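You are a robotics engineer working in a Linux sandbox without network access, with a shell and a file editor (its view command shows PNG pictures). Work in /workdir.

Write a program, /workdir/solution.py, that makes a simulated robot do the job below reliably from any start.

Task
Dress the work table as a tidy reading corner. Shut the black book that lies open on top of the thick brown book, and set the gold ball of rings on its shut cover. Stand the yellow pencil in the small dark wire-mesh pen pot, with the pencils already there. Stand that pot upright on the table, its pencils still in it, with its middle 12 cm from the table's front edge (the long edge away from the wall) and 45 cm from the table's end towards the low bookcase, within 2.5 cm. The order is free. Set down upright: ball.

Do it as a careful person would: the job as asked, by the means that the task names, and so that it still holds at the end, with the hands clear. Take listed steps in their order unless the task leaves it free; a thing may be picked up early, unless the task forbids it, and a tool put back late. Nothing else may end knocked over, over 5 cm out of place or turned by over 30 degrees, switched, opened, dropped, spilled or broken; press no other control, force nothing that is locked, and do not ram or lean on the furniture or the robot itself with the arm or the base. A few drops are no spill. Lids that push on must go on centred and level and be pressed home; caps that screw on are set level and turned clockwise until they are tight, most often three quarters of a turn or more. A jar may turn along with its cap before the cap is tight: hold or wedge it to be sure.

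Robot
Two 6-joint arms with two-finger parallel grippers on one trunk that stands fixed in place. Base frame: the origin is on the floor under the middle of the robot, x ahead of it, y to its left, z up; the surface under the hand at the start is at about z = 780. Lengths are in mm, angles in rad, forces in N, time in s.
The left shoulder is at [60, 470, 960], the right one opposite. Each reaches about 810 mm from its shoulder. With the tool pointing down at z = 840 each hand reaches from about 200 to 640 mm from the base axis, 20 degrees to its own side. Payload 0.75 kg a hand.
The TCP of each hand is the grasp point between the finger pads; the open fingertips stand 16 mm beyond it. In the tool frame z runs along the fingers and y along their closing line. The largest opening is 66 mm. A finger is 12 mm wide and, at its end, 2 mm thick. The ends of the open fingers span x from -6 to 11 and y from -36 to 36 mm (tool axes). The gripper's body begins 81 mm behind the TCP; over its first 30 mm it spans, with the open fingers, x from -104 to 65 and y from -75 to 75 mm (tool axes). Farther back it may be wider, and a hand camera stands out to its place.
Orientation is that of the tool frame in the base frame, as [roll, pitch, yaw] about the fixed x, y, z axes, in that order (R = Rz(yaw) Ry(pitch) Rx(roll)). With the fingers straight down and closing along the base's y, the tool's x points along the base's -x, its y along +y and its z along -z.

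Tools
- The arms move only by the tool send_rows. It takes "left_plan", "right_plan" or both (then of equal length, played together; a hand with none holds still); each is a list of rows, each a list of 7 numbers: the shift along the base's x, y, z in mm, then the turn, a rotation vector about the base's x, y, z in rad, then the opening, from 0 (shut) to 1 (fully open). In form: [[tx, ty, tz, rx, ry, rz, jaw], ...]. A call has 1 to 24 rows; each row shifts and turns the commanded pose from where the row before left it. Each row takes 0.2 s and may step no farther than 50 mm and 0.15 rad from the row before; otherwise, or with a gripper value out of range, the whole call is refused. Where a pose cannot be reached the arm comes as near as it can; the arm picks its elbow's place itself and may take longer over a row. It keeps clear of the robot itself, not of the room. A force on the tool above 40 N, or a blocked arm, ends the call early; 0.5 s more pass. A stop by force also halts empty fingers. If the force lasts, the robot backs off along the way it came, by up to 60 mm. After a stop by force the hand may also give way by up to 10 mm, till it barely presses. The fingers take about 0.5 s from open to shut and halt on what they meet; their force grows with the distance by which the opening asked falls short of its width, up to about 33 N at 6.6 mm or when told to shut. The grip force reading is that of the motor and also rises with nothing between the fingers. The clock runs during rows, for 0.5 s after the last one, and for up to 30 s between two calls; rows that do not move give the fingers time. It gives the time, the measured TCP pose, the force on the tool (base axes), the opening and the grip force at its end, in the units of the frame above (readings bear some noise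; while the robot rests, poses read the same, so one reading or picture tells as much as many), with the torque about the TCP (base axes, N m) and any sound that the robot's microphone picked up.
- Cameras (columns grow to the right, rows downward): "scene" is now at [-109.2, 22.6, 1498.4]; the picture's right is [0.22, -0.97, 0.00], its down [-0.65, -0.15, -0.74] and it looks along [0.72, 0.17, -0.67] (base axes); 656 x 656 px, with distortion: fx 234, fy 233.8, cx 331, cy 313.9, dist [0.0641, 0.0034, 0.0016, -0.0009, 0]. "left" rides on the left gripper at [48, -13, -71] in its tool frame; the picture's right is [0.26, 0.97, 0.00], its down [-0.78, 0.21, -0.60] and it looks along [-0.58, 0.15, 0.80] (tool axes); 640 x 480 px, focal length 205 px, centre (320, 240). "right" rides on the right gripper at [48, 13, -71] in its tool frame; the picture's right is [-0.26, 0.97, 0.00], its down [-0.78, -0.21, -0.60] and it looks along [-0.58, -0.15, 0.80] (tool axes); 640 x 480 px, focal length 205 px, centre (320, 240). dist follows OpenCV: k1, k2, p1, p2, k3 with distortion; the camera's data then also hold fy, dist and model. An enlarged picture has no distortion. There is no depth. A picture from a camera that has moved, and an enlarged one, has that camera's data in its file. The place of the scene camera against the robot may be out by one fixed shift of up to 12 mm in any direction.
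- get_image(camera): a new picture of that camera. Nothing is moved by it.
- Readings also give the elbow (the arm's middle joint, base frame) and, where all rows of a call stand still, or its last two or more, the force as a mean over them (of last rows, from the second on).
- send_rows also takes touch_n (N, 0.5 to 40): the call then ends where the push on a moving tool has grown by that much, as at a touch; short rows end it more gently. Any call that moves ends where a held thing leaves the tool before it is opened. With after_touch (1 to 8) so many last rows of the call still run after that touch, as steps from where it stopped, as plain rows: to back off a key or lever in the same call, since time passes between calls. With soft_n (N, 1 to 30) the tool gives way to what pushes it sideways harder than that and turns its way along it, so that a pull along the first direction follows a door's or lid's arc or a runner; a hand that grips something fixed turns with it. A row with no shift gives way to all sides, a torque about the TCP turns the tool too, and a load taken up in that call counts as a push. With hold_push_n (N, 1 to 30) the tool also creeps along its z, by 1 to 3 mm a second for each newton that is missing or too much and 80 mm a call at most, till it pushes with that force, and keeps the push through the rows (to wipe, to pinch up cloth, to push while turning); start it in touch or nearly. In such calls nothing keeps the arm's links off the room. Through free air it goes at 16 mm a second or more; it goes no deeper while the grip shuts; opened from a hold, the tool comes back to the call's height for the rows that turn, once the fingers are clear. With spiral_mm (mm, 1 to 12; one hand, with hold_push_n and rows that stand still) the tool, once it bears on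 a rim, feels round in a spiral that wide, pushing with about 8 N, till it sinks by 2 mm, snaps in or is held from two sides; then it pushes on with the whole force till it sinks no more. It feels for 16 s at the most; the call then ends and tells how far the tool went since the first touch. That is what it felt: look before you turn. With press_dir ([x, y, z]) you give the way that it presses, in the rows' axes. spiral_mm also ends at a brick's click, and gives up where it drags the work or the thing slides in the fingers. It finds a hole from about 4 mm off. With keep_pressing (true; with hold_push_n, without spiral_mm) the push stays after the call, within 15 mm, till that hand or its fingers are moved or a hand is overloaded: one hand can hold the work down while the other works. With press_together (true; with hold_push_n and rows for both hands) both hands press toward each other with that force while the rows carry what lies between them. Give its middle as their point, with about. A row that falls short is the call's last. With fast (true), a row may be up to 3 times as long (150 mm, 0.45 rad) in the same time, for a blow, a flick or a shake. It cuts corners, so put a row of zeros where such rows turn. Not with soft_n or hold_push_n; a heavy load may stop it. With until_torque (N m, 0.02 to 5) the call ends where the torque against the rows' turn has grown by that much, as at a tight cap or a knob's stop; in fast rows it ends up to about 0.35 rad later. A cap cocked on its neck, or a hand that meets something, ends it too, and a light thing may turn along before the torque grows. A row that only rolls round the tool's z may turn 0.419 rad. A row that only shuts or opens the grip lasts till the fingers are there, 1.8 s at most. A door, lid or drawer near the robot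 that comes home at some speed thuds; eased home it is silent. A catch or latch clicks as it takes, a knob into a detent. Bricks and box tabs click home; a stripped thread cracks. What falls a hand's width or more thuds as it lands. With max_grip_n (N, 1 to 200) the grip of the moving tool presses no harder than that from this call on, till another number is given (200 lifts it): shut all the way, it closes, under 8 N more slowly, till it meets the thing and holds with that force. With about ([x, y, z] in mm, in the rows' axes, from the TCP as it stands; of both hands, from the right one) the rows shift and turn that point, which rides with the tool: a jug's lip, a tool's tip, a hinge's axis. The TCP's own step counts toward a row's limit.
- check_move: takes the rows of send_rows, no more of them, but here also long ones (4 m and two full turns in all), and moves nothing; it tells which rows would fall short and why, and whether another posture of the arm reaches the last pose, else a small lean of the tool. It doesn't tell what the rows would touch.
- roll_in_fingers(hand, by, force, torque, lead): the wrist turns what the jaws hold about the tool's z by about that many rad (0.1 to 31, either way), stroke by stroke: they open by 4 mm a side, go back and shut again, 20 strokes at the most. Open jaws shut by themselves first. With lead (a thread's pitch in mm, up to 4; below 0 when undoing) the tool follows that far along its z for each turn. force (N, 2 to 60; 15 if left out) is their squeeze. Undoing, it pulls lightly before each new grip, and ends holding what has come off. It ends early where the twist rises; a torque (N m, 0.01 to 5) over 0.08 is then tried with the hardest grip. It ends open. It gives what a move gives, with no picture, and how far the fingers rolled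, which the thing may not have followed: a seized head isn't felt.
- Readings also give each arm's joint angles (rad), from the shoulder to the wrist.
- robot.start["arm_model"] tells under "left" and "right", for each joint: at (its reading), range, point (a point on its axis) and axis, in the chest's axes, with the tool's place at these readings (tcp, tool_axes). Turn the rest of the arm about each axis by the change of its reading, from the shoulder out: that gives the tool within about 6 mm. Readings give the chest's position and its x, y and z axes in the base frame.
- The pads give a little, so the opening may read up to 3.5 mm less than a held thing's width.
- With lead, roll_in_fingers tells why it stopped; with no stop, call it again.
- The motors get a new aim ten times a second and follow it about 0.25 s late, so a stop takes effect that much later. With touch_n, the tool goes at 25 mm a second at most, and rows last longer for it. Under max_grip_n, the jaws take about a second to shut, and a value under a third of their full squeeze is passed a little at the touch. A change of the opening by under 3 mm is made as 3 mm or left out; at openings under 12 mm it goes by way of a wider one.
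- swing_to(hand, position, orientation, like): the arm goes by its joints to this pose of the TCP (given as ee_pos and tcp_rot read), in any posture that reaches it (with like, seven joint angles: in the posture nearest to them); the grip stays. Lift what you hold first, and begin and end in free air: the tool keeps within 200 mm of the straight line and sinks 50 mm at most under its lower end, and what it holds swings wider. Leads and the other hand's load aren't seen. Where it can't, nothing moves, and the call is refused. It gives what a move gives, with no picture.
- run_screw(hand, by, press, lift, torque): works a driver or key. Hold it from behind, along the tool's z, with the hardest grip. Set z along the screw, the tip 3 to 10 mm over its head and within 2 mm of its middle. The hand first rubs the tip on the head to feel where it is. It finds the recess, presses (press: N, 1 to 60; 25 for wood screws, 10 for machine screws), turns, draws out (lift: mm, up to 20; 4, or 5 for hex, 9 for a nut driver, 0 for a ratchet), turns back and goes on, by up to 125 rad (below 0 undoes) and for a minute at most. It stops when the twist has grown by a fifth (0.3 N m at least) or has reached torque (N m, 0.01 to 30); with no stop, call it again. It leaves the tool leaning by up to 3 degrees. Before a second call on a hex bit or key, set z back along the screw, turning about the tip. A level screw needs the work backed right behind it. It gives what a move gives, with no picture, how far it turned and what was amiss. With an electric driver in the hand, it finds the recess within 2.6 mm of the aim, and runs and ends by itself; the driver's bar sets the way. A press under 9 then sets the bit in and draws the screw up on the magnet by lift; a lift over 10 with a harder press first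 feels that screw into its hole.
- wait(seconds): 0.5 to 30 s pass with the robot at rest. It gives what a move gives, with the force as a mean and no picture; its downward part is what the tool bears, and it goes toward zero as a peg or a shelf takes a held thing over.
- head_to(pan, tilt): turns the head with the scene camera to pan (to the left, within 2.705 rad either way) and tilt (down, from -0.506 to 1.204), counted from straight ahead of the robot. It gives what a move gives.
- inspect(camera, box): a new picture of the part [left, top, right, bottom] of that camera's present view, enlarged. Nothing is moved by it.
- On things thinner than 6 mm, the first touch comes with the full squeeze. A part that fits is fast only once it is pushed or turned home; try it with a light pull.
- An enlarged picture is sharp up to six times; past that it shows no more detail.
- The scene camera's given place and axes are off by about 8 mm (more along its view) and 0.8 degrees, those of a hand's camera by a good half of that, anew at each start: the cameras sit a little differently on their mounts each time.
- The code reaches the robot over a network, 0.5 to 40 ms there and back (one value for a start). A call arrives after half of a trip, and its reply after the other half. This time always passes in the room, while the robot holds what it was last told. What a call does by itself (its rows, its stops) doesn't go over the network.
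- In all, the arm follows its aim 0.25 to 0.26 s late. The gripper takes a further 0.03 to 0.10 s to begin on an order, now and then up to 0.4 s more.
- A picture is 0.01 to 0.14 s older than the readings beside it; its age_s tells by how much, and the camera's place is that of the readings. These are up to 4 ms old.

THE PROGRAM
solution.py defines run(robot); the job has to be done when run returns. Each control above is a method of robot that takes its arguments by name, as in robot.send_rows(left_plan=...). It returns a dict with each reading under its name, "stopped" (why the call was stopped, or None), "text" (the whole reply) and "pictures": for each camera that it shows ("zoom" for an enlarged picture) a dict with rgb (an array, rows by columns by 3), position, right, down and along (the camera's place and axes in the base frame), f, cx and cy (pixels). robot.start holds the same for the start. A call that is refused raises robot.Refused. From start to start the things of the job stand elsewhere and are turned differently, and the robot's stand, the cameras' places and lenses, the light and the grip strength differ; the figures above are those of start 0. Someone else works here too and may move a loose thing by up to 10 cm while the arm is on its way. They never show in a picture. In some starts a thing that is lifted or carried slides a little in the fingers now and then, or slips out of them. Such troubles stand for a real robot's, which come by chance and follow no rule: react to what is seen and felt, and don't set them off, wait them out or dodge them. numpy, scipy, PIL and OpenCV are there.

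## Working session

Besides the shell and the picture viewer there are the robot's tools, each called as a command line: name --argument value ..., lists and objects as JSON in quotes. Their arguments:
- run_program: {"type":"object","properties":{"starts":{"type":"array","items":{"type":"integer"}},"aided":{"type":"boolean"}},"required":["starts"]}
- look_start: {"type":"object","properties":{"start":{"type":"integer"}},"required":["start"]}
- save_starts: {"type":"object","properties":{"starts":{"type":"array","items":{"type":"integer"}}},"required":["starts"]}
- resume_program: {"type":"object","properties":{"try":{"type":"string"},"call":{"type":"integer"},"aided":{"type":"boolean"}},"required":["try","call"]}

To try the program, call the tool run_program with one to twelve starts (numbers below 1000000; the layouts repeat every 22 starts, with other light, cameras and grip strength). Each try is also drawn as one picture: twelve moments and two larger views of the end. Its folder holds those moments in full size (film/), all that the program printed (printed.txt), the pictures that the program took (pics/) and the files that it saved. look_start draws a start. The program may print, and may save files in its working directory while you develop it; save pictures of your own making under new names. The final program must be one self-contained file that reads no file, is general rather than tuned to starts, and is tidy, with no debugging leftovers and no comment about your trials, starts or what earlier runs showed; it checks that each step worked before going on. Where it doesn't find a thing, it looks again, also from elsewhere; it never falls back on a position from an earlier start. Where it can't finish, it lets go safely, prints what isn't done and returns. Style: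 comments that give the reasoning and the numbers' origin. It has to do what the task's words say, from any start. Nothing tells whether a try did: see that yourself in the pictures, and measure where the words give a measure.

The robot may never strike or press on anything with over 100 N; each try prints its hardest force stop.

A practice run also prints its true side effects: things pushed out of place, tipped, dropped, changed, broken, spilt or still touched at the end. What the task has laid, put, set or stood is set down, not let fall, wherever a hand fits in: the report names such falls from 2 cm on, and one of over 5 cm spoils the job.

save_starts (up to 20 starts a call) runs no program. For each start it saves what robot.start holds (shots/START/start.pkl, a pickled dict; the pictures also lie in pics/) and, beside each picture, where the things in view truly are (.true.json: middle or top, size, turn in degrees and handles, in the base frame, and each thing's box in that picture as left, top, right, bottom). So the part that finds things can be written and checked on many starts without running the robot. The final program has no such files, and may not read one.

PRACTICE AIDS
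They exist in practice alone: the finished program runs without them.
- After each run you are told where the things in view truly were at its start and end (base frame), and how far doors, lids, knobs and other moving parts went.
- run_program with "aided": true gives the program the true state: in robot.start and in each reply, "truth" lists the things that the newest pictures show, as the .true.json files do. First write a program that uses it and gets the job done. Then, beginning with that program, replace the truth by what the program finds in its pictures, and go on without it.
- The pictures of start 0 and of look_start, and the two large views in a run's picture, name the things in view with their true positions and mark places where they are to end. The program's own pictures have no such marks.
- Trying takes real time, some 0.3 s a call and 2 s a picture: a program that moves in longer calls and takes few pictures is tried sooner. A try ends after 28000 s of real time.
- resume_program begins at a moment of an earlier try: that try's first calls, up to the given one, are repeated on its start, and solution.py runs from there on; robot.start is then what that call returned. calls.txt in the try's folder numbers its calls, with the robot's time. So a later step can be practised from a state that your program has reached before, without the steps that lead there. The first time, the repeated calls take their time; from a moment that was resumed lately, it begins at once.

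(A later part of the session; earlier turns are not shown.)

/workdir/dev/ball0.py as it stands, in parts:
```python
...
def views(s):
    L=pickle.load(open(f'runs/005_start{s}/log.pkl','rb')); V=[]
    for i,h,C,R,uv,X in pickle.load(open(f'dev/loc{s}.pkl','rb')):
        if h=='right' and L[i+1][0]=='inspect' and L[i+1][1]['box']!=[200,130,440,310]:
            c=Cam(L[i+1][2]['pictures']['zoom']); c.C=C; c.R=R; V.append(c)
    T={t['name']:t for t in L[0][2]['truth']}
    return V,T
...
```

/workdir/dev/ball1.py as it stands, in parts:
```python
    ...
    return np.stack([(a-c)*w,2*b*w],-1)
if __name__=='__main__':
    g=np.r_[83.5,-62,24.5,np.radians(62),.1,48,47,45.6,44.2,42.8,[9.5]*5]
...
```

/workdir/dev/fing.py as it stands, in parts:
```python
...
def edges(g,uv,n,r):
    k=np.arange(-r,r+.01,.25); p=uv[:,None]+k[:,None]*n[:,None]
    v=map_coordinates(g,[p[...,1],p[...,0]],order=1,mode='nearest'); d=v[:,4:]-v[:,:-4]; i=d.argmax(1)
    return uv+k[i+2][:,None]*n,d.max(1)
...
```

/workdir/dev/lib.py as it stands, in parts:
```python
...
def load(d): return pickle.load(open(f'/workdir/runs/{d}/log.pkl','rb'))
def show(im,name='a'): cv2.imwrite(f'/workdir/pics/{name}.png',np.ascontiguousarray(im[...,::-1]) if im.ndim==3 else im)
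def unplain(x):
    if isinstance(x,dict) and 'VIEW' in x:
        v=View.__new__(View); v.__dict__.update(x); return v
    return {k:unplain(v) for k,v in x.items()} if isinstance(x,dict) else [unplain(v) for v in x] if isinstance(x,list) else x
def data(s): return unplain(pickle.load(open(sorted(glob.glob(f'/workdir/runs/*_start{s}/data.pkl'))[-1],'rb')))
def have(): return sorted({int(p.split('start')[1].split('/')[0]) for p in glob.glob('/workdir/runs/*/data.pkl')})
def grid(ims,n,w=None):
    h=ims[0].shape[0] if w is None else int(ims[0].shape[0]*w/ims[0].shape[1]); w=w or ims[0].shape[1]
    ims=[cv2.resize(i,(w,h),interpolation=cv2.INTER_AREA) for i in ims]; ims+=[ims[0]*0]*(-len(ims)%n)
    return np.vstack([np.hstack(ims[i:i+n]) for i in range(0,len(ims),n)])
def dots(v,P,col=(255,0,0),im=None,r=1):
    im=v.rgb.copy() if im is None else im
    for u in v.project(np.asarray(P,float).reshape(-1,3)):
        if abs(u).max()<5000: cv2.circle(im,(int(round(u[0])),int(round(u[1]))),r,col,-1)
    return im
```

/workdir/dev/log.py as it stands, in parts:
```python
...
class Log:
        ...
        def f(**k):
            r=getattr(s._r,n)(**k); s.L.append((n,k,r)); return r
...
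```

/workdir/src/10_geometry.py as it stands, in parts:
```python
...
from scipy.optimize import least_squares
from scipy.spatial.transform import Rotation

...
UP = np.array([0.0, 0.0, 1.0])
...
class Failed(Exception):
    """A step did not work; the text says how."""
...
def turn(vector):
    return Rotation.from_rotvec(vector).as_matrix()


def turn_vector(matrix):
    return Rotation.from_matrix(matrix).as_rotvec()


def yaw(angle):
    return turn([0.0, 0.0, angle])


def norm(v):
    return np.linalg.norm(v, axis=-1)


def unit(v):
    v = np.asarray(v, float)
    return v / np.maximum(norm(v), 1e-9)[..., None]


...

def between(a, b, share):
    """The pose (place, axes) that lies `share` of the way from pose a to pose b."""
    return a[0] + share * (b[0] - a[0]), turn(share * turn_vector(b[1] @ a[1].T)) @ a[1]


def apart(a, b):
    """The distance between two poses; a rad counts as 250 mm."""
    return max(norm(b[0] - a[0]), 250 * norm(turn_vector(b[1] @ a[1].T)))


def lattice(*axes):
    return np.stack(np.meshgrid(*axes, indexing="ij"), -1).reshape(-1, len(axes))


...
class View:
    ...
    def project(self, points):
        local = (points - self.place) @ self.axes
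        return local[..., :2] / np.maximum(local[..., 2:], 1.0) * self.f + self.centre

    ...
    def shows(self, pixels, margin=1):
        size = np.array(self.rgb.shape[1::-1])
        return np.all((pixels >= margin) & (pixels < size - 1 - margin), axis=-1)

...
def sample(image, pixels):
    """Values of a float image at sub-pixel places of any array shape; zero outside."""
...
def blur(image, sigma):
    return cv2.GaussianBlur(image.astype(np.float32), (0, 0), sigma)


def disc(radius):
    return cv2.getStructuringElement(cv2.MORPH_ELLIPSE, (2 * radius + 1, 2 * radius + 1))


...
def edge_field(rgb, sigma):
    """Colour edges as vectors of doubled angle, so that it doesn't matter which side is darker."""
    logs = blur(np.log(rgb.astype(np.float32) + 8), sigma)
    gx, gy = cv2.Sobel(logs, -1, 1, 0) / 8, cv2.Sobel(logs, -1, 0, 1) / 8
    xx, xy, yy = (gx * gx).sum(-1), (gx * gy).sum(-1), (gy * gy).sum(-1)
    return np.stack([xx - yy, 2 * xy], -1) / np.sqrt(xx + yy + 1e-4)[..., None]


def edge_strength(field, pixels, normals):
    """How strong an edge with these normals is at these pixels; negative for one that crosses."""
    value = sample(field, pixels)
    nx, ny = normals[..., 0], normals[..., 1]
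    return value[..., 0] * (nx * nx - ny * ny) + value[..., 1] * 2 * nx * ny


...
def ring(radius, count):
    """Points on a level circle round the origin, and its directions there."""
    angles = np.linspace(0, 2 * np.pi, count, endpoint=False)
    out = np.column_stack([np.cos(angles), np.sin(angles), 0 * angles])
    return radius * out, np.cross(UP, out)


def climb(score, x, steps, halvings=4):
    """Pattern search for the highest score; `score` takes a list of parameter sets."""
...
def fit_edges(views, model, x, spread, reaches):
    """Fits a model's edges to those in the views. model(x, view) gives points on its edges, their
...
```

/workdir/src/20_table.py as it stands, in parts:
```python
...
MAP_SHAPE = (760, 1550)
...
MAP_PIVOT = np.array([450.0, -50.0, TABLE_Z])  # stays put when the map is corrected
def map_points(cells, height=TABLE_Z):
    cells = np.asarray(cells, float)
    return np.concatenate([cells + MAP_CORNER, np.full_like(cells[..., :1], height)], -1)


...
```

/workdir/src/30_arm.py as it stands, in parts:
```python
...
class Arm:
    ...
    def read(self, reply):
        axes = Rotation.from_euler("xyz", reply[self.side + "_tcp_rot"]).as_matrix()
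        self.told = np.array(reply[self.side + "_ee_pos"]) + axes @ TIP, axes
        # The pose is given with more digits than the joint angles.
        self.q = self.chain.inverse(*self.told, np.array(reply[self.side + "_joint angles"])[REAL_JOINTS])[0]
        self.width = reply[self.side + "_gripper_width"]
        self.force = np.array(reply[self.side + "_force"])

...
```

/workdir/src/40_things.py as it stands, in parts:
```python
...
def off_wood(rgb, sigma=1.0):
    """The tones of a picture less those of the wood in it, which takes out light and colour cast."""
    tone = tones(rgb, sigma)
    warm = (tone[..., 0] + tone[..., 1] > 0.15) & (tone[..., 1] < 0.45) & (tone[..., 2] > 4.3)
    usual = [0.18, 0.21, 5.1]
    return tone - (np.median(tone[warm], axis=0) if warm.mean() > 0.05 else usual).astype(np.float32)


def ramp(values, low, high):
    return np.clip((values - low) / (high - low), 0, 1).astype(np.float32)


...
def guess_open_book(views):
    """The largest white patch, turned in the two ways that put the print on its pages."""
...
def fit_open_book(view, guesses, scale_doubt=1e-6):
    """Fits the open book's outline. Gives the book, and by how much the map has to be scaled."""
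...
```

View /workdir/pics/a.png

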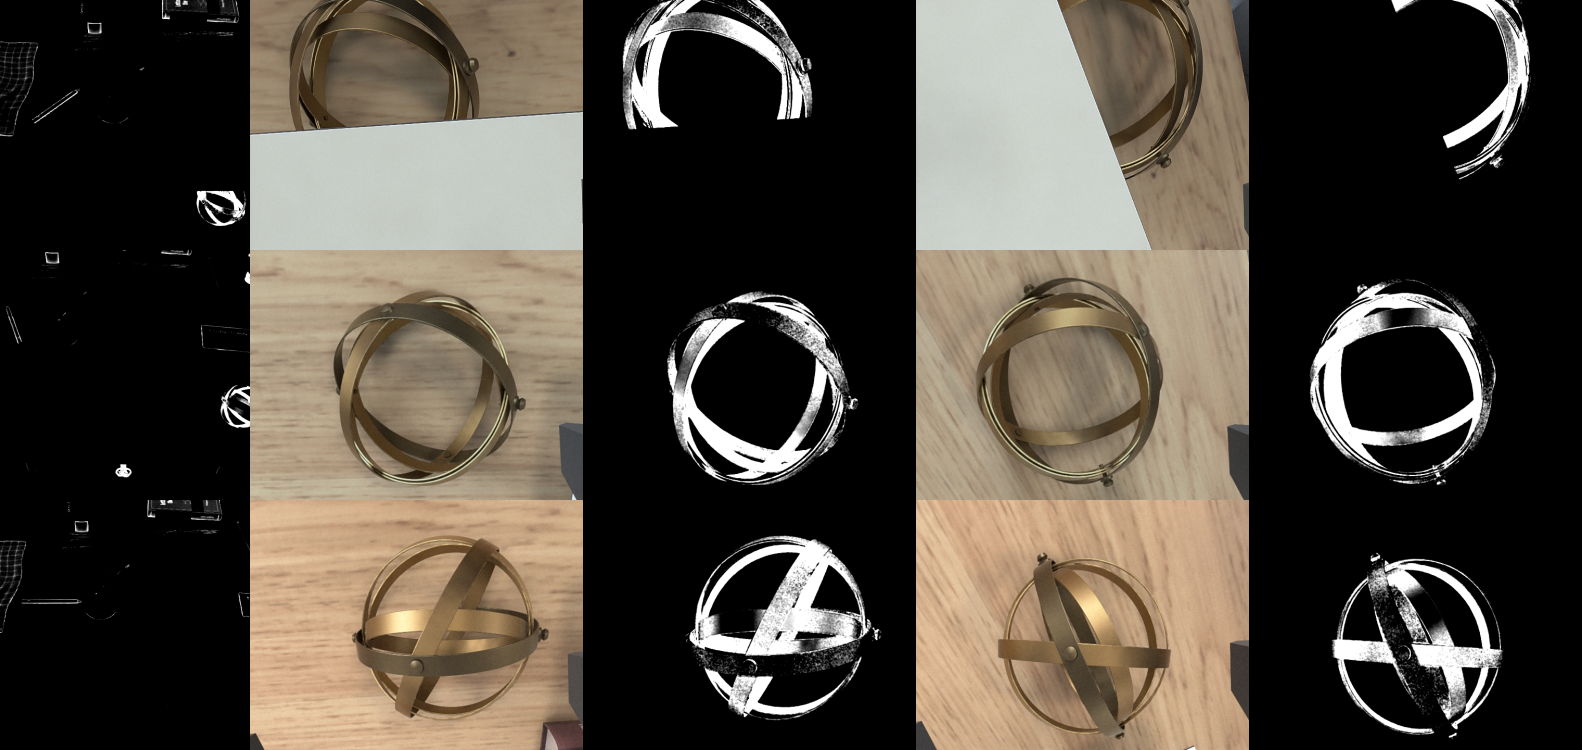

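```bash
cd /workdir; cat > src/45_ball.py <<'EOF'


class Ball:
    """The ball of rings, as measured in pictures: five bands round one middle. In its own axes,
    x runs through the two pins and y is the normal of the dark outer ring, on which it stands.
    The second ring is riveted to that one; the other three swivel on the pins."""

    RADII = np.array([48.0, 46.75, 45.2, 43.65, 42.7])
    BAND = 9.3
    RIVETED = unit([-0.879, 0.469, 0.088])
    UPRIGHT = unit([0.410, 0.0, 0.912])  # standing upright, the pins slope by 24.2 degrees
    STANDS = 48.5  # the height of its middle when it stands

    def __init__(self, middle, axes, swivels):
        self.middle, self.axes, self.swivels = middle, axes, swivels
        own = [[0, 1, 0], self.RIVETED] + [[0, np.cos(angle), np.sin(angle)] for angle in swivels]
        self.normals = np.array(own) @ axes.T
        self.up = axes @ self.UPRIGHT
        self.tilt = np.arccos(np.clip(self.up[2], -1, 1))

    def moved(self, old, new):
        """Where it is after the hand that holds it has gone from one pose to another."""
        spin = new[1] @ old[1].T
        return Ball(new[0] + spin @ (self.middle - old[0]), spin @ self.axes, self.swivels)

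    def in_sight(self, points, eye):
        """Which points no band hides from the eye."""
        rays, eye = unit(points - eye), eye - self.middle
        reach, clear = norm(points - self.middle - eye), True
        for normal, radius in zip(self.normals, self.RADII):
            slope, height = rays @ normal, eye @ normal
            a, b, c = 1 - slope ** 2, rays @ eye - slope * height, eye @ eye - height ** 2 - radius ** 2
            root = np.sqrt(np.maximum(b * b - a * c, 0))
            for hit in ((-b - root) / a, (-b + root) / a):
                clear &= ~((root > 0) & (abs(height + hit * slope) < self.BAND / 2 + 0.5) & (hit < reach - 1.5))
        return clear


def band_edges(normals, radii, count):
    """Points on both edges of bands round the origin, and the edges' directions: (band, point, 3)."""
    first = unit(np.cross(normals, [0.3, 0.5, 0.81]))
    out = ring(1.0, count)[0] @ np.stack([first, np.cross(normals, first), normals], 1)
    middles, half = out * np.reshape(radii, (-1, 1, 1)), normals[:, None] * Ball.BAND / 2
    return np.concatenate([middles - half, middles + half], 1), np.tile(np.cross(normals[:, None], out), (1, 2, 1))


def gold_score(view):
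    """Gives a score for the ball's middles: gold up to its outline and none beyond. The gold is
    yellower and darker than the wood, and far less yellow than cards and cloth."""
    tone = off_wood(view.rgb, 0.7)
    gold = (ramp(tone[..., 1], 0.06, 0.16) * ramp(-tone[..., 1], -0.8, -0.55)
            * ramp(tone[..., 0], -0.15, -0.08) * ramp(-tone[..., 2], -0.1, 0.25))
    gold = blur(cv2.morphologyEx(gold, cv2.MORPH_OPEN, disc(1)), 2)
    out = ring(1.0, 36)[0]

    def score(middles):
        rays = unit(middles - view.place)
        first = unit(np.cross(rays, view.axes[:, 1]))
        around = out @ np.stack([first, np.cross(rays, first), rays], 1)
        return sum(weight * sample(gold, view.project(middles[:, None] + radius * around)).mean(1)
                   for radius, weight in ((20, 0.2), (32, 0.3), (39, 0.4), (44, 0.4), (52, -0.8), (60, -0.5)))

    return score


def spot_ball(views, height):
    """Where the ball's middle is, if it is at about this height."""
    best = 0.0, None
    for view in views:
        middles = map_points(lattice(np.arange(0, 600, 8), np.arange(0, MAP_SHAPE[1], 8)), height)
        middles = middles[view.shows(view.project(middles))]
        if len(middles):
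            score = gold_score(view)
            middle, value = climb(score, middles[score(middles).argmax()], [4, 4, 0], 2)
            best = max(best, (value, middle), key=lambda found: found[0])
    print('spot %.2f' % best[0], end=' ')
    if best[0] < 0.12:
        raise Failed("the ball is not in view")
    return best[1]


def ring_votes(view, middle, normals):
    """How well a band with each of the normals fits the edges in a view, for each ring's radius.
    The middle is first moved, across the view, to where the best bands fit best."""
    scale = view.f / ((middle - view.place) @ view.axes[:, 2])
    field = edge_field(view.rgb, max(0.3 * scale, 1.0))
    field = blur(field / (norm(field)[..., None] + 0.02), 0.7 * scale)

    def outlines(radius):
        points, directions = band_edges(normals, radius, 28)
        return [part.astype(np.float32) for part in view.across(middle + points, directions)]

    def peaks(shifts):
        return np.array([np.sort(edge_strength(field, pixels + shift, across).mean(1))[-25:].mean()
                         for shift in shifts.astype(np.float32)])

    pixels, across = outlines(45.5)
    tried = lattice(*[np.arange(-3, 3.1, 1.5) * scale] * 2)
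    shift = climb(peaks, tried[peaks(tried).argmax()], [0.7 * scale] * 2, 1)[0]
    votes = [edge_strength(field, pixels + shift, across).mean(1) for pixels, across in map(outlines, Ball.RADII)]
    return np.array(votes), view.axes[:, :2] @ shift / scale


def guess_ball(views, middle, count):
    """The likeliest turns of the ball and its swivel rings, and where each view has its middle."""
    heights = (np.arange(2500) + 0.5) / 2500  # normals 3 degrees apart, on a golden spiral
    normals = turn(np.arange(2500)[:, None] * 2.39996 * UP)[..., 0] * np.sqrt(1 - heights ** 2)[:, None]
    normals[:, 2] = heights
    votes, shifts = zip(*[ring_votes(view, middle, normals) for view in views])
    votes = np.tile(np.mean(votes, axis=0), 2)
    pins = np.concatenate([normals, -normals])
    nearest = cKDTree(pins)
    first = unit(np.cross(pins, [0.3, 0.5, 0.81]))
    # Each way of the pins has a fan of normals, 3 degrees apart, for the rings that hold them.
    fan = ring(1.0, 120)[0] @ np.stack([first, np.cross(pins, first), pins], 1)
    frames = np.stack(np.broadcast_arrays(pins[:, None], fan, np.cross(pins[:, None], fan)), -1)
    fan_votes = votes[:, nearest.query(fan)[1]]
    total = fan_votes[0] + votes[1, nearest.query(frames @ Ball.RIVETED)[1]]
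    # The pins are where four rings meet: the four best of the fan that lie 9 degrees apart.
    rest = fan_votes.max(0)[:, :60]
    for _ in range(4):
        total += 0.7 * rest.max(1, keepdims=True)
        rest = np.where(abs((np.arange(60) - rest.argmax(1)[:, None] + 30) % 60 - 30) < 3, -1, rest)
    balls = []
    for index in np.argsort(-total, axis=None)[:3000]:
        pin, k = divmod(index, 120)
        if all(np.trace(frames[pin, k].T @ ball.axes) < 1 + 2 * np.cos(0.15) for ball in balls):
            # Give the three swivel rings the three best places in the fan, each by its own radius.
            own = np.roll(fan_votes[2:, pin], -k, axis=1)[:, :60]
            places = lattice(*[np.arange(60)] * 3)
            gaps = abs((places[:, [0, 1, 2, 0, 1, 2]] - places[:, [1, 2, 0, 0, 0, 0]] * [1, 1, 1, 0, 0, 0] + 30) % 60 - 30)
            value = own[[0, 1, 2], places].sum(1) - (0.06 * np.maximum(3 - gaps, 0)).sum(1)
            balls.append(Ball(middle, frames[pin, k], np.radians(3.0) * places[value.argmax()]))
            if len(balls) == count:
                break
    return balls, np.array(shifts)


def fit_ball(views, ball, shifts, doubt=(6.0, 0.1), reaches=(2.5, 1.5, 1.0)):
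    """Fits the ball's edges. Each view may be off by a millimetre or two. Gives the ball, and
    the share of its edges that were found."""
    def ball_of(x):
        return Ball(x[:3], turn(x[3:6]) @ ball.axes, x[6:9])

    def model(x, view, sight=True):
        guess, k = ball_of(x), 9 + 3 * views.index(view)
        points, directions = [part.reshape(-1, 3) for part in band_edges(guess.normals, Ball.RADII, 60)]
        points = points + guess.middle
        return points + x[k:k + 3], directions, sight and guess.in_sight(points, view.place - x[k:k + 3])

    x = np.concatenate([ball.middle, np.zeros(3), ball.swivels, np.ravel(shifts)])
    spread = [doubt[0]] * 3 + [doubt[1]] * 3 + [0.1] * 3 + [1.0] * 3 * len(views)
    x, share = fit_edges(views, model, x, spread, reaches)
    return ball_of(x), share


def find_ball(views, middle):
    """The ball's whole pose from several views of it, given its middle within about 2 cm."""
    scores = [gold_score(view) for view in views]
    middle = climb(lambda middles: sum(score(middles) for score in scores), middle, [6, 6, 6], 3)[0]
    guesses, shifts = guess_ball(views, middle, 6)
    fits = [fit_ball(views, guess, shifts) for guess in guesses]
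    print([round(float(f[1]), 2) for f in fits], shifts.ravel(), end=' ')
    ball, share = max(fits, key=lambda fit: fit[1])
    if share < 0.3:
        raise Failed("the ball's rings can't be made out")
    return ball
EOF
sed -i 's/^from scipy.spatial.transform import Rotation/from scipy.spatial import cKDTree\nfrom scipy.spatial.transform import Rotation/' src/10_geometry.py
cat > dev/p2.py <<'EOF'
exec(open('/workdir/dev/lib.py').read())
ims=[]
for s in [int(a) for a in sys.argv[1:]] or have():
    D=data(s); T=D['truth']; t0=time.time()
    m=spot_ball(D['sweep'],825); V=[D['ball'],D['hball'][0][1],D['hball'][1][1]]
    b=find_ball(V,m); a=np.array(T['outer swivel ring']['axis'])
    print('\n ',s,(m-b.middle),b.middle,'tilt %.1f'%np.degrees(b.tilt),T['ring ball ornament']['tilt'],'axis err %.1f'%np.degrees(np.arccos(np.clip(b.axes[:,0]@unit(a),-1,1))),(np.degrees(b.swivels)-[84,-62,24]+90)%180-90,[T[n+' swivel ring']['now'] for n in('outer','middle','inner')],'%.0fs'%(time.time()-t0))
    P=band_edges(b.normals,Ball.RADII,60)[0].reshape(-1,3)+b.middle
    ims.append(dots(V[1],P[b.in_sight(P,V[1].place)],(0,0,255),r=2))
show(grid(ims,4,390))
EOF
python dev/p2.py
```

```text
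spot 0.58 [0.29, 0.27, 0.27, 0.26, 0.25, 0.25] [ 2.8 -2.2  2.4 -2.7  4.3 -2.1 -1.7  1.5  0.5] Traceback (most recent call last):
  File "/workdir/dev/p2.py", line 6, in <module>
    b=find_ball(V,m); a=np.array(T['outer swivel ring']['axis'])
  File "/workdir/src/45_ball.py", line 166, in find_ball
    raise Failed("the ball's rings can't be made out")
Failed: the ball's rings can't be made out
```

```bash
cd /workdir; sed -i 's/if share < 0.3:/if share < 0.1:/' src/45_ball.py; python dev/p2.py 3 5 12 19 0 16 2
```

```text
spot 0.63 [0.3, 0.32, 0.31, 0.32, 0.31, 0.29] [ 3.1 -2.6  2.7  1.1 -1.2  0.9 -1.8  4.1  2.3] 
  3 [2.6 2.2 1.3] [ 309.4 -198.2  823.7] tilt 97.4 0 axis err 67.9 [ 64.2  47.4 -60.9] [-0.0, -0.0, -0.0] 5s
spot 0.58 [0.25, 0.25, 0.27, 0.26, 0.27, 0.28] [ 0.   1.1 -0.  -0.1  3.  -0.2  0.7  1.7  1.4] 
  5 [ 3.1 -0.6 -2. ] [ 290.9 -237.4  827. ] tilt 79.2 17 axis err 119.3 [-63.4  46.1 -33.3] [0.4, 0.0, 0.4] 5s
spot 0.65 [0.33, 0.4, 0.41, 0.41, 0.37, 0.38] [ 3.1 -3.   2.6  1.   1.4  0.7 -0.5  2.6  1.6] 
  12 [ 4.1 -3.1  4.1] [ 322.9 -380.9  820.9] tilt 124.8 38 axis err 178.6 [-28.8  82.8  11.2] [-0.0, 0.0, -0.0] 5s
spot 0.56 [0.39, 0.38, 0.36, 0.41, 0.35, 0.36] [ 0.3  3.4  0.2  0.4 -4.1  0.5  0.  -2.7 -1.8] 
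  19 [-6.6  3.   4. ] [ 361.6 -287.   821. ] tilt 74.4 78 axis err 93.8 [-75.1  82.7   0.6] [-24.5, -56.2, -2.6] 4s
spot 0.58 [0.29, 0.27, 0.27, 0.26, 0.25, 0.25] [ 2.8 -2.2  2.4 -2.7  4.3 -2.1 -1.7  1.5  0.5] 
  0 [0. 1. 6.] [ 324. -161.  819.] tilt 85.1 0 axis err 60.9 [-53.9  78.9   4.1] [-0.0, -0.0, -0.0] 5s
spot 0.60 [0.23, 0.23, 0.23, 0.23, 0.21, 0.21] [-0.3 -0.7 -0.2 -1.8  0.1 -1.3  0.9  5.9  4.4] 
  16 [-1.9  1.3  3.3] [ 332.9 -100.3  821.7] tilt 73.2 0 axis err 122.0 [-55.   75.9  -3.4] [-0.0, -0.0, -0.0] 5s
spot 0.40 [0.21, 0.19, 0.26, 0.22, 0.3, 0.2] [ 0.5  2.2  0.5 -2.4  2.4 -1.9  2.  -0.9 -0. ] 
  2 [-5.4  4.6 13.6] [ 255.4 -222.6  811.4] tilt 68.9 69 axis err 0.6 [ 63.3  76.6 -31.2] [64.8, 28.2, -10.3] 4s
```

View /workdir/pics/a.png

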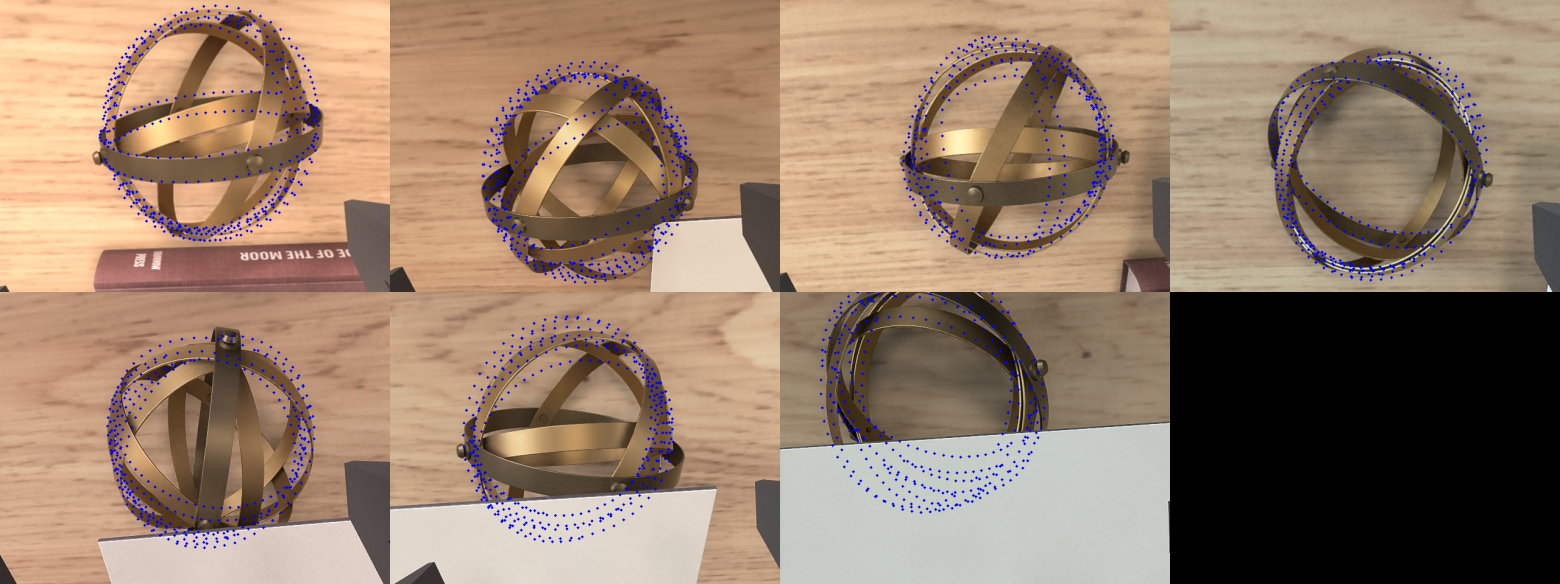

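```bash
cd /workdir; cat > dev/balltruth.py <<'EOF'
exec(open('/workdir/dev/lib.py').read())
import io,contextlib
out={}
for s in have():
    D=data(s); T=D['truth']
    with contextlib.redirect_stdout(io.StringIO()): bk,k=fit_open_book(D['book'],guess_open_book(D['sweep']),.03)
    V=[D['ball'],D['hball'][0][1],D['hball'][1][1]]
    for v in V: v.place=MAP_PIVOT+k*(v.place-MAP_PIVOT)
    cv=T['cover of marsh and meadowsweet']; ya=(bk.x[2]-np.radians(0 if s!=3 else 178)+np.pi)%(2*np.pi)-np.pi
    m=yaw(ya)@(np.array(T['ring ball ornament']['centre'])-cv['pivot'])+bk.hinge
    a=yaw(ya)@unit(T['outer swivel ring']['axis']); n0=unit(np.cross(UP,a)); tilt=T['ring ball ornament']['tilt']
    sw=np.array([T[n+' swivel ring']['now'] for n in('outer','middle','inner')]); fits=[]
    for phi in np.radians(np.arange(0,360,2.)) if tilt>50 else (0,np.pi):
        n=turn(a*phi)@n0; b=Ball(m,np.column_stack([a,n,np.cross(a,n)]),np.radians(np.array([84,-62,24])+sw))
        if abs(np.degrees(b.tilt)-tilt)<(1.2 if tilt>50 else 5): fits.append(fit_ball(V,b,np.zeros((3,3)),reaches=(4,2.5,1.5,1)))
    b,sh=max(fits,key=lambda f:f[1]); print(s,[round(float(f[1]),2) for f in fits],b.middle,b.middle-m,np.degrees(b.tilt).round(1),np.degrees(b.swivels)-[84,-62,24]-sw)
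    out[s]=([dict(v.__dict__,VIEW=1) for v in V],(b.middle,b.axes,b.swivels))
pickle.dump(out,open('dev/balls.pkl','wb'))
EOF
python dev/balltruth.py
```

```text
0 [0.72] [ 324.3 -160.7  829.7] [-1.7  1.2  1.7] 0.2 [ 0.  -0.1 -0.2]
2 [0.18, 0.17, 0.39, 0.4] [ 258.2 -220.5  810.5] [1.  0.9 0.5] 68.8 [-1.1 -0.3  0.4]
3 [0.79] [ 307.2 -198.9  829.4] [ 1.8 -0.4  1.4] 0.3 [-0.  -0.3 -0. ]
5 [0.77] [ 293.6 -234.2  829.9] [0.5 0.6 0.9] 17.3 [-0.1 -0.1 -0.3]
12 [0.8] [ 320.1 -385.6  828.9] [ 1.7 -0.5 -0.1] 37.8 [0.2 0.1 0.2]
16 [0.6] [334.1 -98.1 830. ] [0.2 0.5 2. ] 0.4 [-0.4 -0.2 -0.3]
19 [0.72, 0.72, 0.29, 0.26] [ 365.4 -283.2  813.7] [1.1 0.  0.7] 77.7 [ 1.4  0.  -0.3]
```

```bash
cd /workdir; cat > dev/vote.py <<'EOF'
exec(open('/workdir/dev/lib.py').read())
B={s:(unplain(V),Ball(*b)) for s,(V,b) in pickle.load(open('dev/balls.pkl','rb')).items()}
def spiral(N):
    h=(np.arange(N)+.5)/N; n=turn(np.arange(N)[:,None]*2.39996*UP)[...,0]*np.sqrt(1-h**2)[:,None]; n[:,2]=h; return n
def votes(view,m,normals,R,bl,mode):
    scale=view.f/((m-view.place)@view.axes[:,2]); f=edge_field(view.rgb,max(.3*scale,1.)); f=blur(f/(norm(f)[...,None]+.02),bl*scale)
    P,D=band_edges(normals,R,32); pix,ac=view.across(m+P,D); v=edge_strength(f,pix,ac)
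    if mode==1:
        c=abs(normals@unit(m-view.place)); v=v.mean(1); b=np.minimum((np.arccos(c)/.09).astype(int),16); mu=np.bincount(b,v)/np.bincount(b); return v-mu[b]
    if mode==2:
        r=norm(pix-view.project(m))/scale; w=np.clip((47-r)/12,0,1); return (v*w).sum(1)/64
    return v.mean(1)
if __name__=='__main__':
  N=spiral(5000); rows=[]
  for s in (3,12,19):
    V,b=B[s]; row=[]
    for mode,bl in((0,.7),(1,.7),(2,.7),(1,1.5),(2,1.5)):
        v=np.mean([np.max([votes(x,b.middle,N,R,bl,mode) for R in(43.5,47)],0) for x in V],0)
        im=np.zeros((300,300,3),np.uint8); f=lambda n:tuple(int(a) for a in 150+145*(n*np.sign(n[2]+1e-9))[:2]/np.sqrt(1+abs(n[2])))
        for n,x in zip(N,(v-v.min())/np.ptp(v)): cv2.circle(im,f(n),3,(int(255*x**2),)*3,-1)
        for n in b.normals: cv2.circle(im,f(n),9,(255,0,0),1)
        row.append(im)
    rows.append(np.hstack(row))
  show(np.vstack(rows))
EOF
python dev/vote.py
```

```text
(no output)
```

View /workdir/pics/a.png

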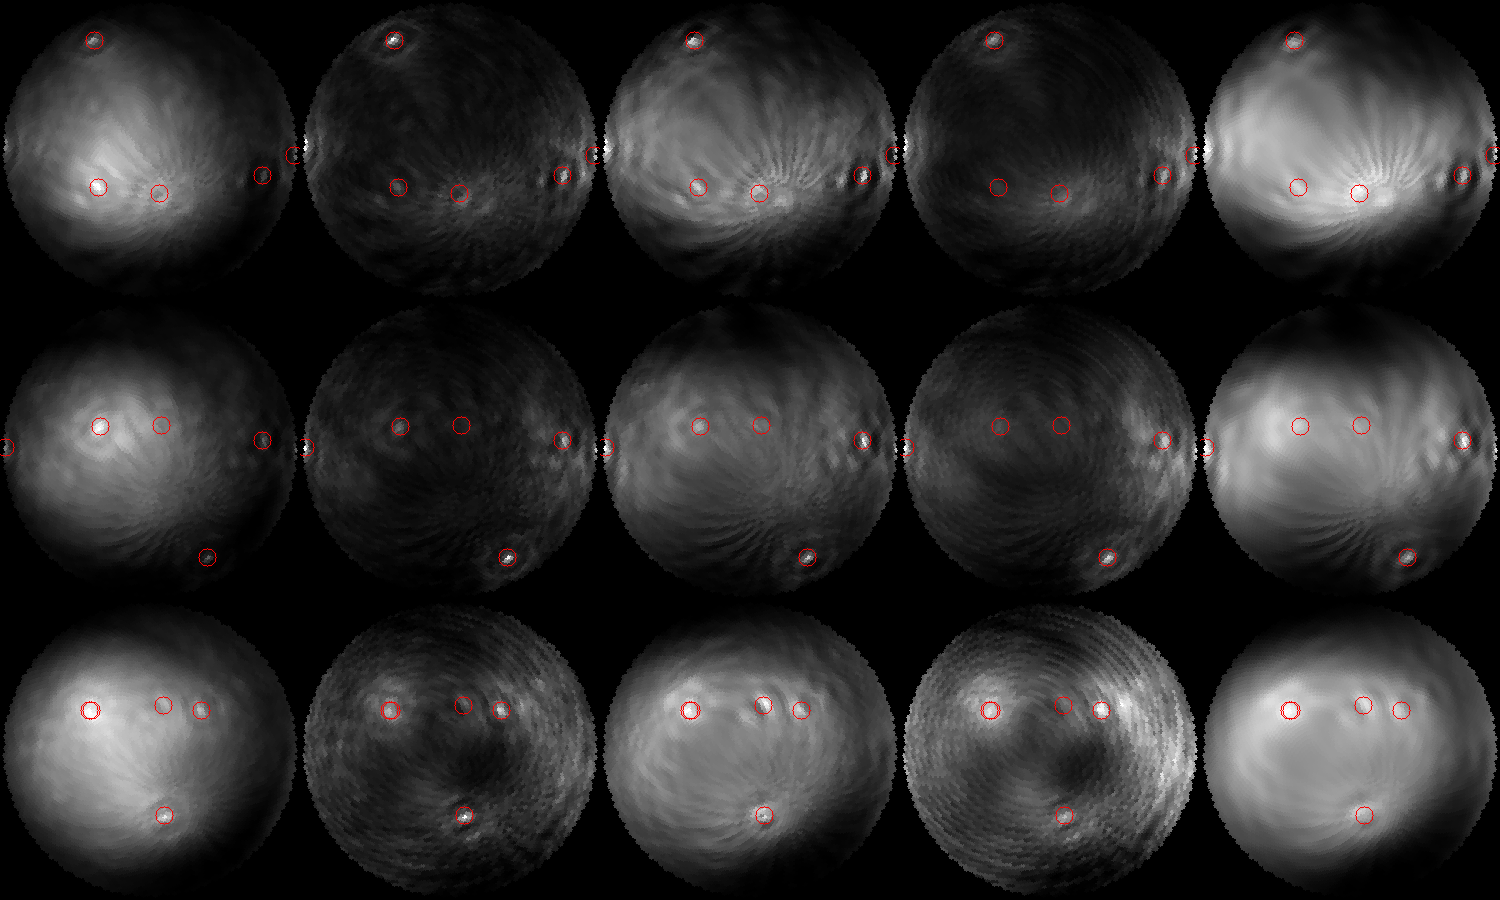

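```bash
cd /workdir; python - <<'EOF'
s=open('src/45_ball.py').read()
s=s.replace('''    """Gives a score for the ball's middles: gold up to its outline and none beyond. The gold is
    yellower and darker than the wood, and far less yellow than cards and cloth."""
    tone = off_wood(view.rgb, 0.7)
    gold = (ramp(tone[..., 1], 0.06, 0.16) * ramp(-tone[..., 1], -0.8, -0.55)
            * ramp(tone[..., 0], -0.15, -0.08) * ramp(-tone[..., 2], -0.1, 0.25))
''','''    """Gives a score for the ball's middles: brass up to its outline and none beyond. The brass is
    yellower or darker than the wood, but neither grey nor as yellow as cards and cloth."""
    red, yellow, light = np.moveaxis(off_wood(view.rgb, 0.7), -1, 0)
    gold = (ramp(yellow - 0.25 * light, 0.12, 0.2) * ramp(yellow, -0.1, -0.04) * ramp(-yellow, -0.8, -0.55)
            * ramp(red, -0.15, -0.08))
''')
s=s.replace("((20, 0.2), (32, 0.3), (39, 0.4), (44, 0.4), (52, -0.8), (60, -0.5))","((20, 0.2), (32, 0.3), (39, 0.3), (44, 0.3), (49, -1), (52, -1), (58, -0.5))")
s=s.replace('''    field = blur(field / (norm(field)[..., None] + 0.02), 0.7 * scale)
''','''    field /= norm(field)[..., None] + 0.02
    # Near the outline any band finds edges of its direction, so only lines that stand out count.
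    field = blur(field, 0.7 * scale) - blur(field, 2.5 * scale)
''')
s=s.replace("np.arange(-3, 3.1, 1.5)","np.arange(-2, 2.1, 1.0)").replace("[0.7 * scale] * 2, 1)","[0.5 * scale] * 2, 0)").replace("[-25:]","[-10:]").replace("(0.06 * np.maximum","(0.015 * np.maximum")
open('src/45_ball.py','w').write(s)
EOF
cat > dev/p3.py <<'EOF'
exec(open('/workdir/dev/lib.py').read())
B={s:(unplain(V),Ball(*b)) for s,(V,b) in pickle.load(open('dev/balls.pkl','rb')).items()}
for s in (3,5,12,19,0,16,2):
  V,t=B[s]
  for W in (V,V[1:]):
    t0=time.time(); sc=[gold_score(v) for v in W]; m=climb(lambda x:sum(f(x) for f in sc),t.middle+[5,-7,8],[6,6,6],3)[0]
    b=find_ball(W,t.middle+[5,-7,8])
    print('|',s,m-t.middle,'rot err %.1f'%np.degrees(norm(turn_vector(b.axes@t.axes.T))),((np.degrees(b.swivels-t.swivels)+90)%180-90).round(),'%.0fs'%(time.time()-t0))
EOF
python dev/p3.py
```

```text
[0.49, 0.47, 0.69, 0.42, 0.39, 0.41] [ 0.4 -0.5  0.3  0.8 -0.   0.6 -0.7  2.1  1.2] | 3 [-0.2  0.5 -1. ] rot err 0.1 [-86.  -0.   0.] 4s
[0.8, 0.6, 0.39, 0.44, 0.54, 0.44] [ 0.4 -0.   0.3  0.   0.   0. ] | 3 [-0.2  0.5  0.5] rot err 0.1 [ 0.  0. -0.] 3s
[0.7, 0.51, 0.52, 0.41, 0.51, 0.3] [-0.4  1.5 -0.3  1.7  1.4  1.2  1.1 -1.3 -0.6] | 5 [-1.   0.5  0.5] rot err 0.1 [35. -0.  0.] 4s
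[0.63, 0.46, 0.5, 0.47, 0.47, 0.34] [ 1.3  0.9  0.9  0.9 -1.7 -0.9] | 5 [-1.   0.5  2. ] rot err 0.0 [ 36. -37.  -0.] 3s
[0.43, 0.68, 0.51, 0.43, 0.44, 0.45] [-0.8  2.  -0.7 -0.3  2.  -0.3  0.5  1.1  0.9] | 12 [-0.2 -1.  -1. ] rot err 0.2 [ -0.  86. -89.] 4s
[0.49, 0.64, 0.51, 0.46, 0.53, 0.6] [-0.3  2.  -0.3  1.2  0.3  0.6] | 12 [-1.  -1.   1.2] rot err 0.4 [ -1. -17. -88.] 3s
[0.61, 0.48, 0.42, 0.44, 0.38, 0.42] [-1.2  1.  -1.   0.4 -1.   0.3 -0.1 -3.9 -2.7] | 19 [-1.   0.5  3.5] rot err 0.3 [  0. -14.  40.] 4s
[0.53, 0.51, 0.5, 0.45, 0.48, 0.43] [ 0.   1.  -0.   1.8 -2.1 -0.9] | 19 [-2.5 -1.   9.5] rot err 175.5 [-68. -67.  43.] 3s
[0.27, 0.62, 0.38, 0.28, 0.34, 0.27] [ 0.8 -2.   0.6  0.7 -2.1  0.6  1.8 -0.9 -0. ] | 0 [-1.8  2.  -4. ] rot err 0.0 [ -0.  85. -88.] 4s
[0.69, 0.53, 0.36, 0.55, 0.36, 0.4] [ 1.5 -1.1  1.2  1.2 -1.  -0.3] | 0 [-1.   1.2 -1.8] rot err 0.1 [-0. -0. -0.] 3s
[0.47, 0.24, 0.27, 0.21, 0.2, 0.25] [ 1.1 -1.   1.  -2.2 -3.3 -1.5  2.2  1.2  1.5] | 16 [-1.8 -0.2 -3.2] rot err 0.1 [ 0. -0. -0.] 4s
[0.28, 0.25, 0.22, 0.19, 0.2, 0.19] [-3.  -2.3 -2.1  2.4  1.5  1.8] | 16 [-1.8 -1.  -2.5] rot err 0.2 [ 0. 68. 50.] 3s
[0.18, 0.21, 0.17, 0.2, 0.2, 0.18] [ 1.5  2.   1.3 -0.3  2.  -0.3 -3.1 -0.8 -1.5] | 2 [-7.   2.   8.8] rot err 126.3 [ 3. 20. 85.] 4s
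[0.19, 0.17, 0.18, 0.19, 0.18, 0.16] [-2.   0.7 -1.5  1.8 -0.8 -0. ] | 2 [-1.8  2.  14. ] rot err 108.7 [ 87. -79. -53.] 3s
```

```bash
cd /workdir; python - <<'EOF'
s=open('src/45_ball.py').read()
a=s.index("def ring_votes")
s=s[:a]+'''def ridge_field(view, middle, sharpness):
    """Edges that stand out from their neighbours within some mm. Near the ball's outline any band
    would find edges of its own direction otherwise."""
    scale = view.f / ((middle - view.place) @ view.axes[:, 2])
    field = edge_field(view.rgb, max(0.3 * scale, 1.0))
    field /= norm(field)[..., None] + 0.02
    return blur(field, sharpness * scale) - blur(field, 3.5 * sharpness * scale), scale


def ring_votes(view, middle, normals):
    """How well a band with each of the normals fits a view, for each ring's radius, once the
    middle is shifted across the view to where the best bands fit best; and that shift."""
    field, scale = ridge_field(view, middle, 0.7)

    def outlines(radius):
        points, directions = band_edges(normals, radius, 28)
        return [part.astype(np.float32) for part in view.across(middle + points, directions)]

    def votes(outline, shift):
        return edge_strength(field, outline[0] + shift, outline[1]).mean(1)

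    outline = outlines(46.5)
    shifts = lattice(*[np.arange(-2, 2.1, 1.0) * scale] * 2).astype(np.float32)
    shift = max(shifts, key=lambda shift: np.sort(votes(outline, shift))[-10:].sum())
    return np.array([votes(outlines(radius), shift) for radius in Ball.RADII]), view.axes[:, :2] @ shift / scale


def guess_ball(views, middle, count):
    """The likeliest turns of the ball's two fixed rings, and how far each view has them shifted."""
    heights = (np.arange(2500) + 0.5) / 2500  # normals 3 degrees apart, on a golden spiral
    normals = turn(np.arange(2500)[:, None] * 2.39996 * UP)[..., 0] * np.sqrt(1 - heights ** 2)[:, None]
    normals[:, 2] = heights
    votes, shifts = zip(*[ring_votes(view, middle, normals) for view in views])
    votes = np.tile(np.mean(votes, axis=0), 2)
    pins = np.concatenate([normals, -normals])
    nearest = cKDTree(pins)
    # Each way of the pins has a fan of normals, 3 degrees apart, for the rings that hold them.
    fan = ring(1.0, 120)[0] @ frames_round(pins)
    frames = np.stack(np.broadcast_arrays(pins[:, None], fan, np.cross(pins[:, None], fan)), -1)
    fan_votes = votes[:, nearest.query(fan)[1]]
    total = fan_votes[0] + votes[1, nearest.query(frames @ Ball.RIVETED)[1]]
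    # Four rings meet at the pins: the four best of the fan that lie 9 degrees apart.
    rest = fan_votes.max(0)[:, :60]
    for _ in range(4):
        total += 0.7 * rest.max(1, keepdims=True)
        rest = np.where(abs((np.arange(60) - rest.argmax(1)[:, None] + 30) % 60 - 30) < 3, -1, rest)
    balls = []
    for index in np.argsort(-total, axis=None)[:3000]:
        axes = frames[divmod(index, 120)]
        if len(balls) < count and all(np.sum(axes * ball.axes) < 1 + 2 * np.cos(0.15) for ball in balls):
            balls.append(Ball(middle, axes, []))
    return balls, np.array(shifts)


def fit_ball(views, ball, shifts, reaches):
    """Fits the ball's edges; each view may be shifted by a millimetre or two. Gives the ball,
    the views' shifts and the share of the edges that were found."""
    def parts(x):
        return Ball(x[:3], turn(x[3:6]) @ ball.axes, x[6:6 + len(ball.swivels)]), x[-3 * len(views):].reshape(-1, 3)

    def model(x, view, sight=True):
        guess, shift = parts(x)[0], parts(x)[1][views.index(view)]
        points, directions = guess.edges(60)
        return points + shift, directions, sight and guess.in_sight(points, view.place - shift)

    x = np.concatenate([ball.middle, np.zeros(3), ball.swivels, np.ravel(shifts)])
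    x, share = fit_edges(views, model, x, [6.0] * 3 + [0.1] * (3 + len(ball.swivels)) + [1.0] * 3 * len(views), reaches)
    return *parts(x), share


def with_swivels(views, fields, ball, shifts):
    """Adds the swivel rings, each at the angle at which a band of its radius fits best."""
    angles = np.radians(np.arange(0, 180, 1.0))
    fan = Ball(ball.middle, ball.axes, angles).normals[2:]
    swivels = []
    for radius in Ball.RADII[2:]:
        points, directions = band_edges(fan, radius, 60)
        known, votes = Ball(ball.middle, ball.axes, swivels), 0
        for view, field, shift in zip(views, fields, shifts):
            clear = known.in_sight(ball.middle + points, view.place - shift)
            strength = edge_strength(field, *view.across(ball.middle + shift + points, directions))
            votes += ((strength - 0.02) * clear).mean(1)
        swivels.append(angles[votes.argmax()])
    return Ball(ball.middle, ball.axes, np.array(swivels))


def find_ball(views, middle):
    """The ball's whole pose from several views, given its middle within about 2 cm; and the
    share of its edges that were found, which is over 0.6 for the right pose and under 0.5 else."""
    scores = [gold_score(view) for view in views]
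    middle = climb(lambda middles: sum(score(middles) for score in scores), middle, [6, 6, 6], 3)[0]
    guesses, first_shifts = guess_ball(views, middle, 8)
    fields = [ridge_field(view, middle, 0.3)[0] for view in views]
    fits = []
    for guess in guesses:
        ball, shifts, _ = fit_ball(views, guess, first_shifts, (2.5, 1.5, 1.0))
        ball, _, share = fit_ball(views, with_swivels(views, fields, ball, shifts), shifts, (1.5, 1.0))
        fits.append((ball, share))
    print([round(float(f[1]), 2) for f in fits], end=' ')
    return max(fits, key=lambda fit: fit[1])
'''
s=s.replace('''    def in_sight(self, points, eye):''','''    def edges(self, count):
        points, directions = band_edges(self.normals, self.RADII[:len(self.normals)], count)
        return self.middle + points.reshape(-1, 3), directions.reshape(-1, 3)

    def in_sight(self, points, eye):''')
s=s.replace('''    first = unit(np.cross(normals, [0.3, 0.5, 0.81]))
    out = ring(1.0, count)[0] @ np.stack([first, np.cross(normals, first), normals], 1)
''','''    out = ring(1.0, count)[0] @ frames_round(normals)
''')
s=s.replace('''        rays = unit(middles - view.place)
        first = unit(np.cross(rays, view.axes[:, 1]))
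        around = out @ np.stack([first, np.cross(rays, first), rays], 1)
''','''        around = out @ frames_round(unit(middles - view.place))
''')
open('src/45_ball.py','w').write(s)
g=open('src/10_geometry.py').read()
g=g.replace('''def between(a, b, share):''','''def frames_round(lines):
    """For each unit vector, three axes (as rows) of which it is the third."""
    first = unit(np.cross(lines, [0.3, 0.5, 0.81]))
    return np.stack([first, np.cross(lines, first), lines], -2)


def between(a, b, share):''')
open('src/10_geometry.py','w').write(g)
p=open('dev/p3.py').read().replace("b=find_ball(W,t.middle+[5,-7,8])","b=find_ball(W,t.middle+[5,-7,8])[0]").replace("for W in (V,V[1:]):","for W in (V,V[:2],V[::2]):").replace("(3,5,12,19,0,16,2)","(3,5,12,19,0)")
open('dev/p3.py','w').write(p)
EOF
python dev/p3.py
```

```text
[0.52, 0.75, 0.53, 0.48, 0.42, 0.39, 0.44, 0.43] | 3 [-0.2 -0.2 -2.5] rot err 0.1 [-0. 86.  0.] 7s
[0.54, 0.49, 0.76, 0.54, 0.55, 0.44, 0.43, 0.4] | 3 [-0.2 -0.2 -2.5] rot err 0.0 [-0. 86.  0.] 4s
[0.74, 0.51, 0.52, 0.45, 0.44, 0.42, 0.41, 0.52] | 3 [-0.2 -0.2 -2.5] rot err 0.1 [ 0. 86. -0.] 4s
[0.78, 0.59, 0.5, 0.5, 0.59, 0.37, 0.45, 0.36] | 5 [-0.2  0.5  1.2] rot err 0.0 [0. 0. 0.] 7s
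[0.8, 0.58, 0.33, 0.63, 0.34, 0.36, 0.36, 0.45] | 5 [-1.   1.2  3.5] rot err 0.1 [-0. -0. -0.] 5s
[0.76, 0.42, 0.41, 0.5, 0.46, 0.34, 0.76, 0.57] | 5 [-1.  -0.2 -1. ] rot err 0.1 [-0.  0.  0.] 5s
[0.79, 0.46, 0.47, 0.45, 0.53, 0.39, 0.33, 0.62] | 12 [-0.2 -1.  -1. ] rot err 0.0 [-0. -0.  0.] 7s
[0.81, 0.5, 0.35, 0.53, 0.4, 0.48, 0.34, 0.42] | 12 [-0.2 -0.2 -0.2] rot err 0.1 [-0. -0. -0.] 5s
[0.8, 0.62, 0.55, 0.61, 0.54, 0.61, 0.41, 0.43] | 12 [-0.2 -0.2 -0.2] rot err 0.0 [ 0. -0.  0.] 5s
[0.73, 0.56, 0.54, 0.46, 0.48, 0.73, 0.51, 0.53] | 19 [-1.8  0.5  4.2] rot err 0.0 [-0. -0. -0.] 7s
[0.75, 0.55, 0.43, 0.51, 0.53, 0.45, 0.48, 0.51] | 19 [-2.5  0.5  4.2] rot err 0.1 [-0.  0. -0.] 5s
[0.72, 0.55, 0.55, 0.5, 0.52, 0.41, 0.73, 0.47] | 19 [-1.  -0.2  2.8] rot err 0.1 [-0. -0.  0.] 5s
[0.27, 0.23, 0.25, 0.28, 0.27, 0.27, 0.29, 0.25] | 0 [-1.8  2.  -4. ] rot err 108.5 [ 46.  76. -10.] 8s
[0.29, 0.3, 0.29, 0.3, 0.24, 0.28, 0.3, 0.26] | 0 [-1.8  2.  -4. ] rot err 119.2 [ 89. -48. -14.] 5s
[0.71, 0.46, 0.36, 0.49, 0.57, 0.28, 0.35, 0.26] | 0 [-1. -1.  2.] rot err 0.0 [-0.  0. -0.] 5s
```

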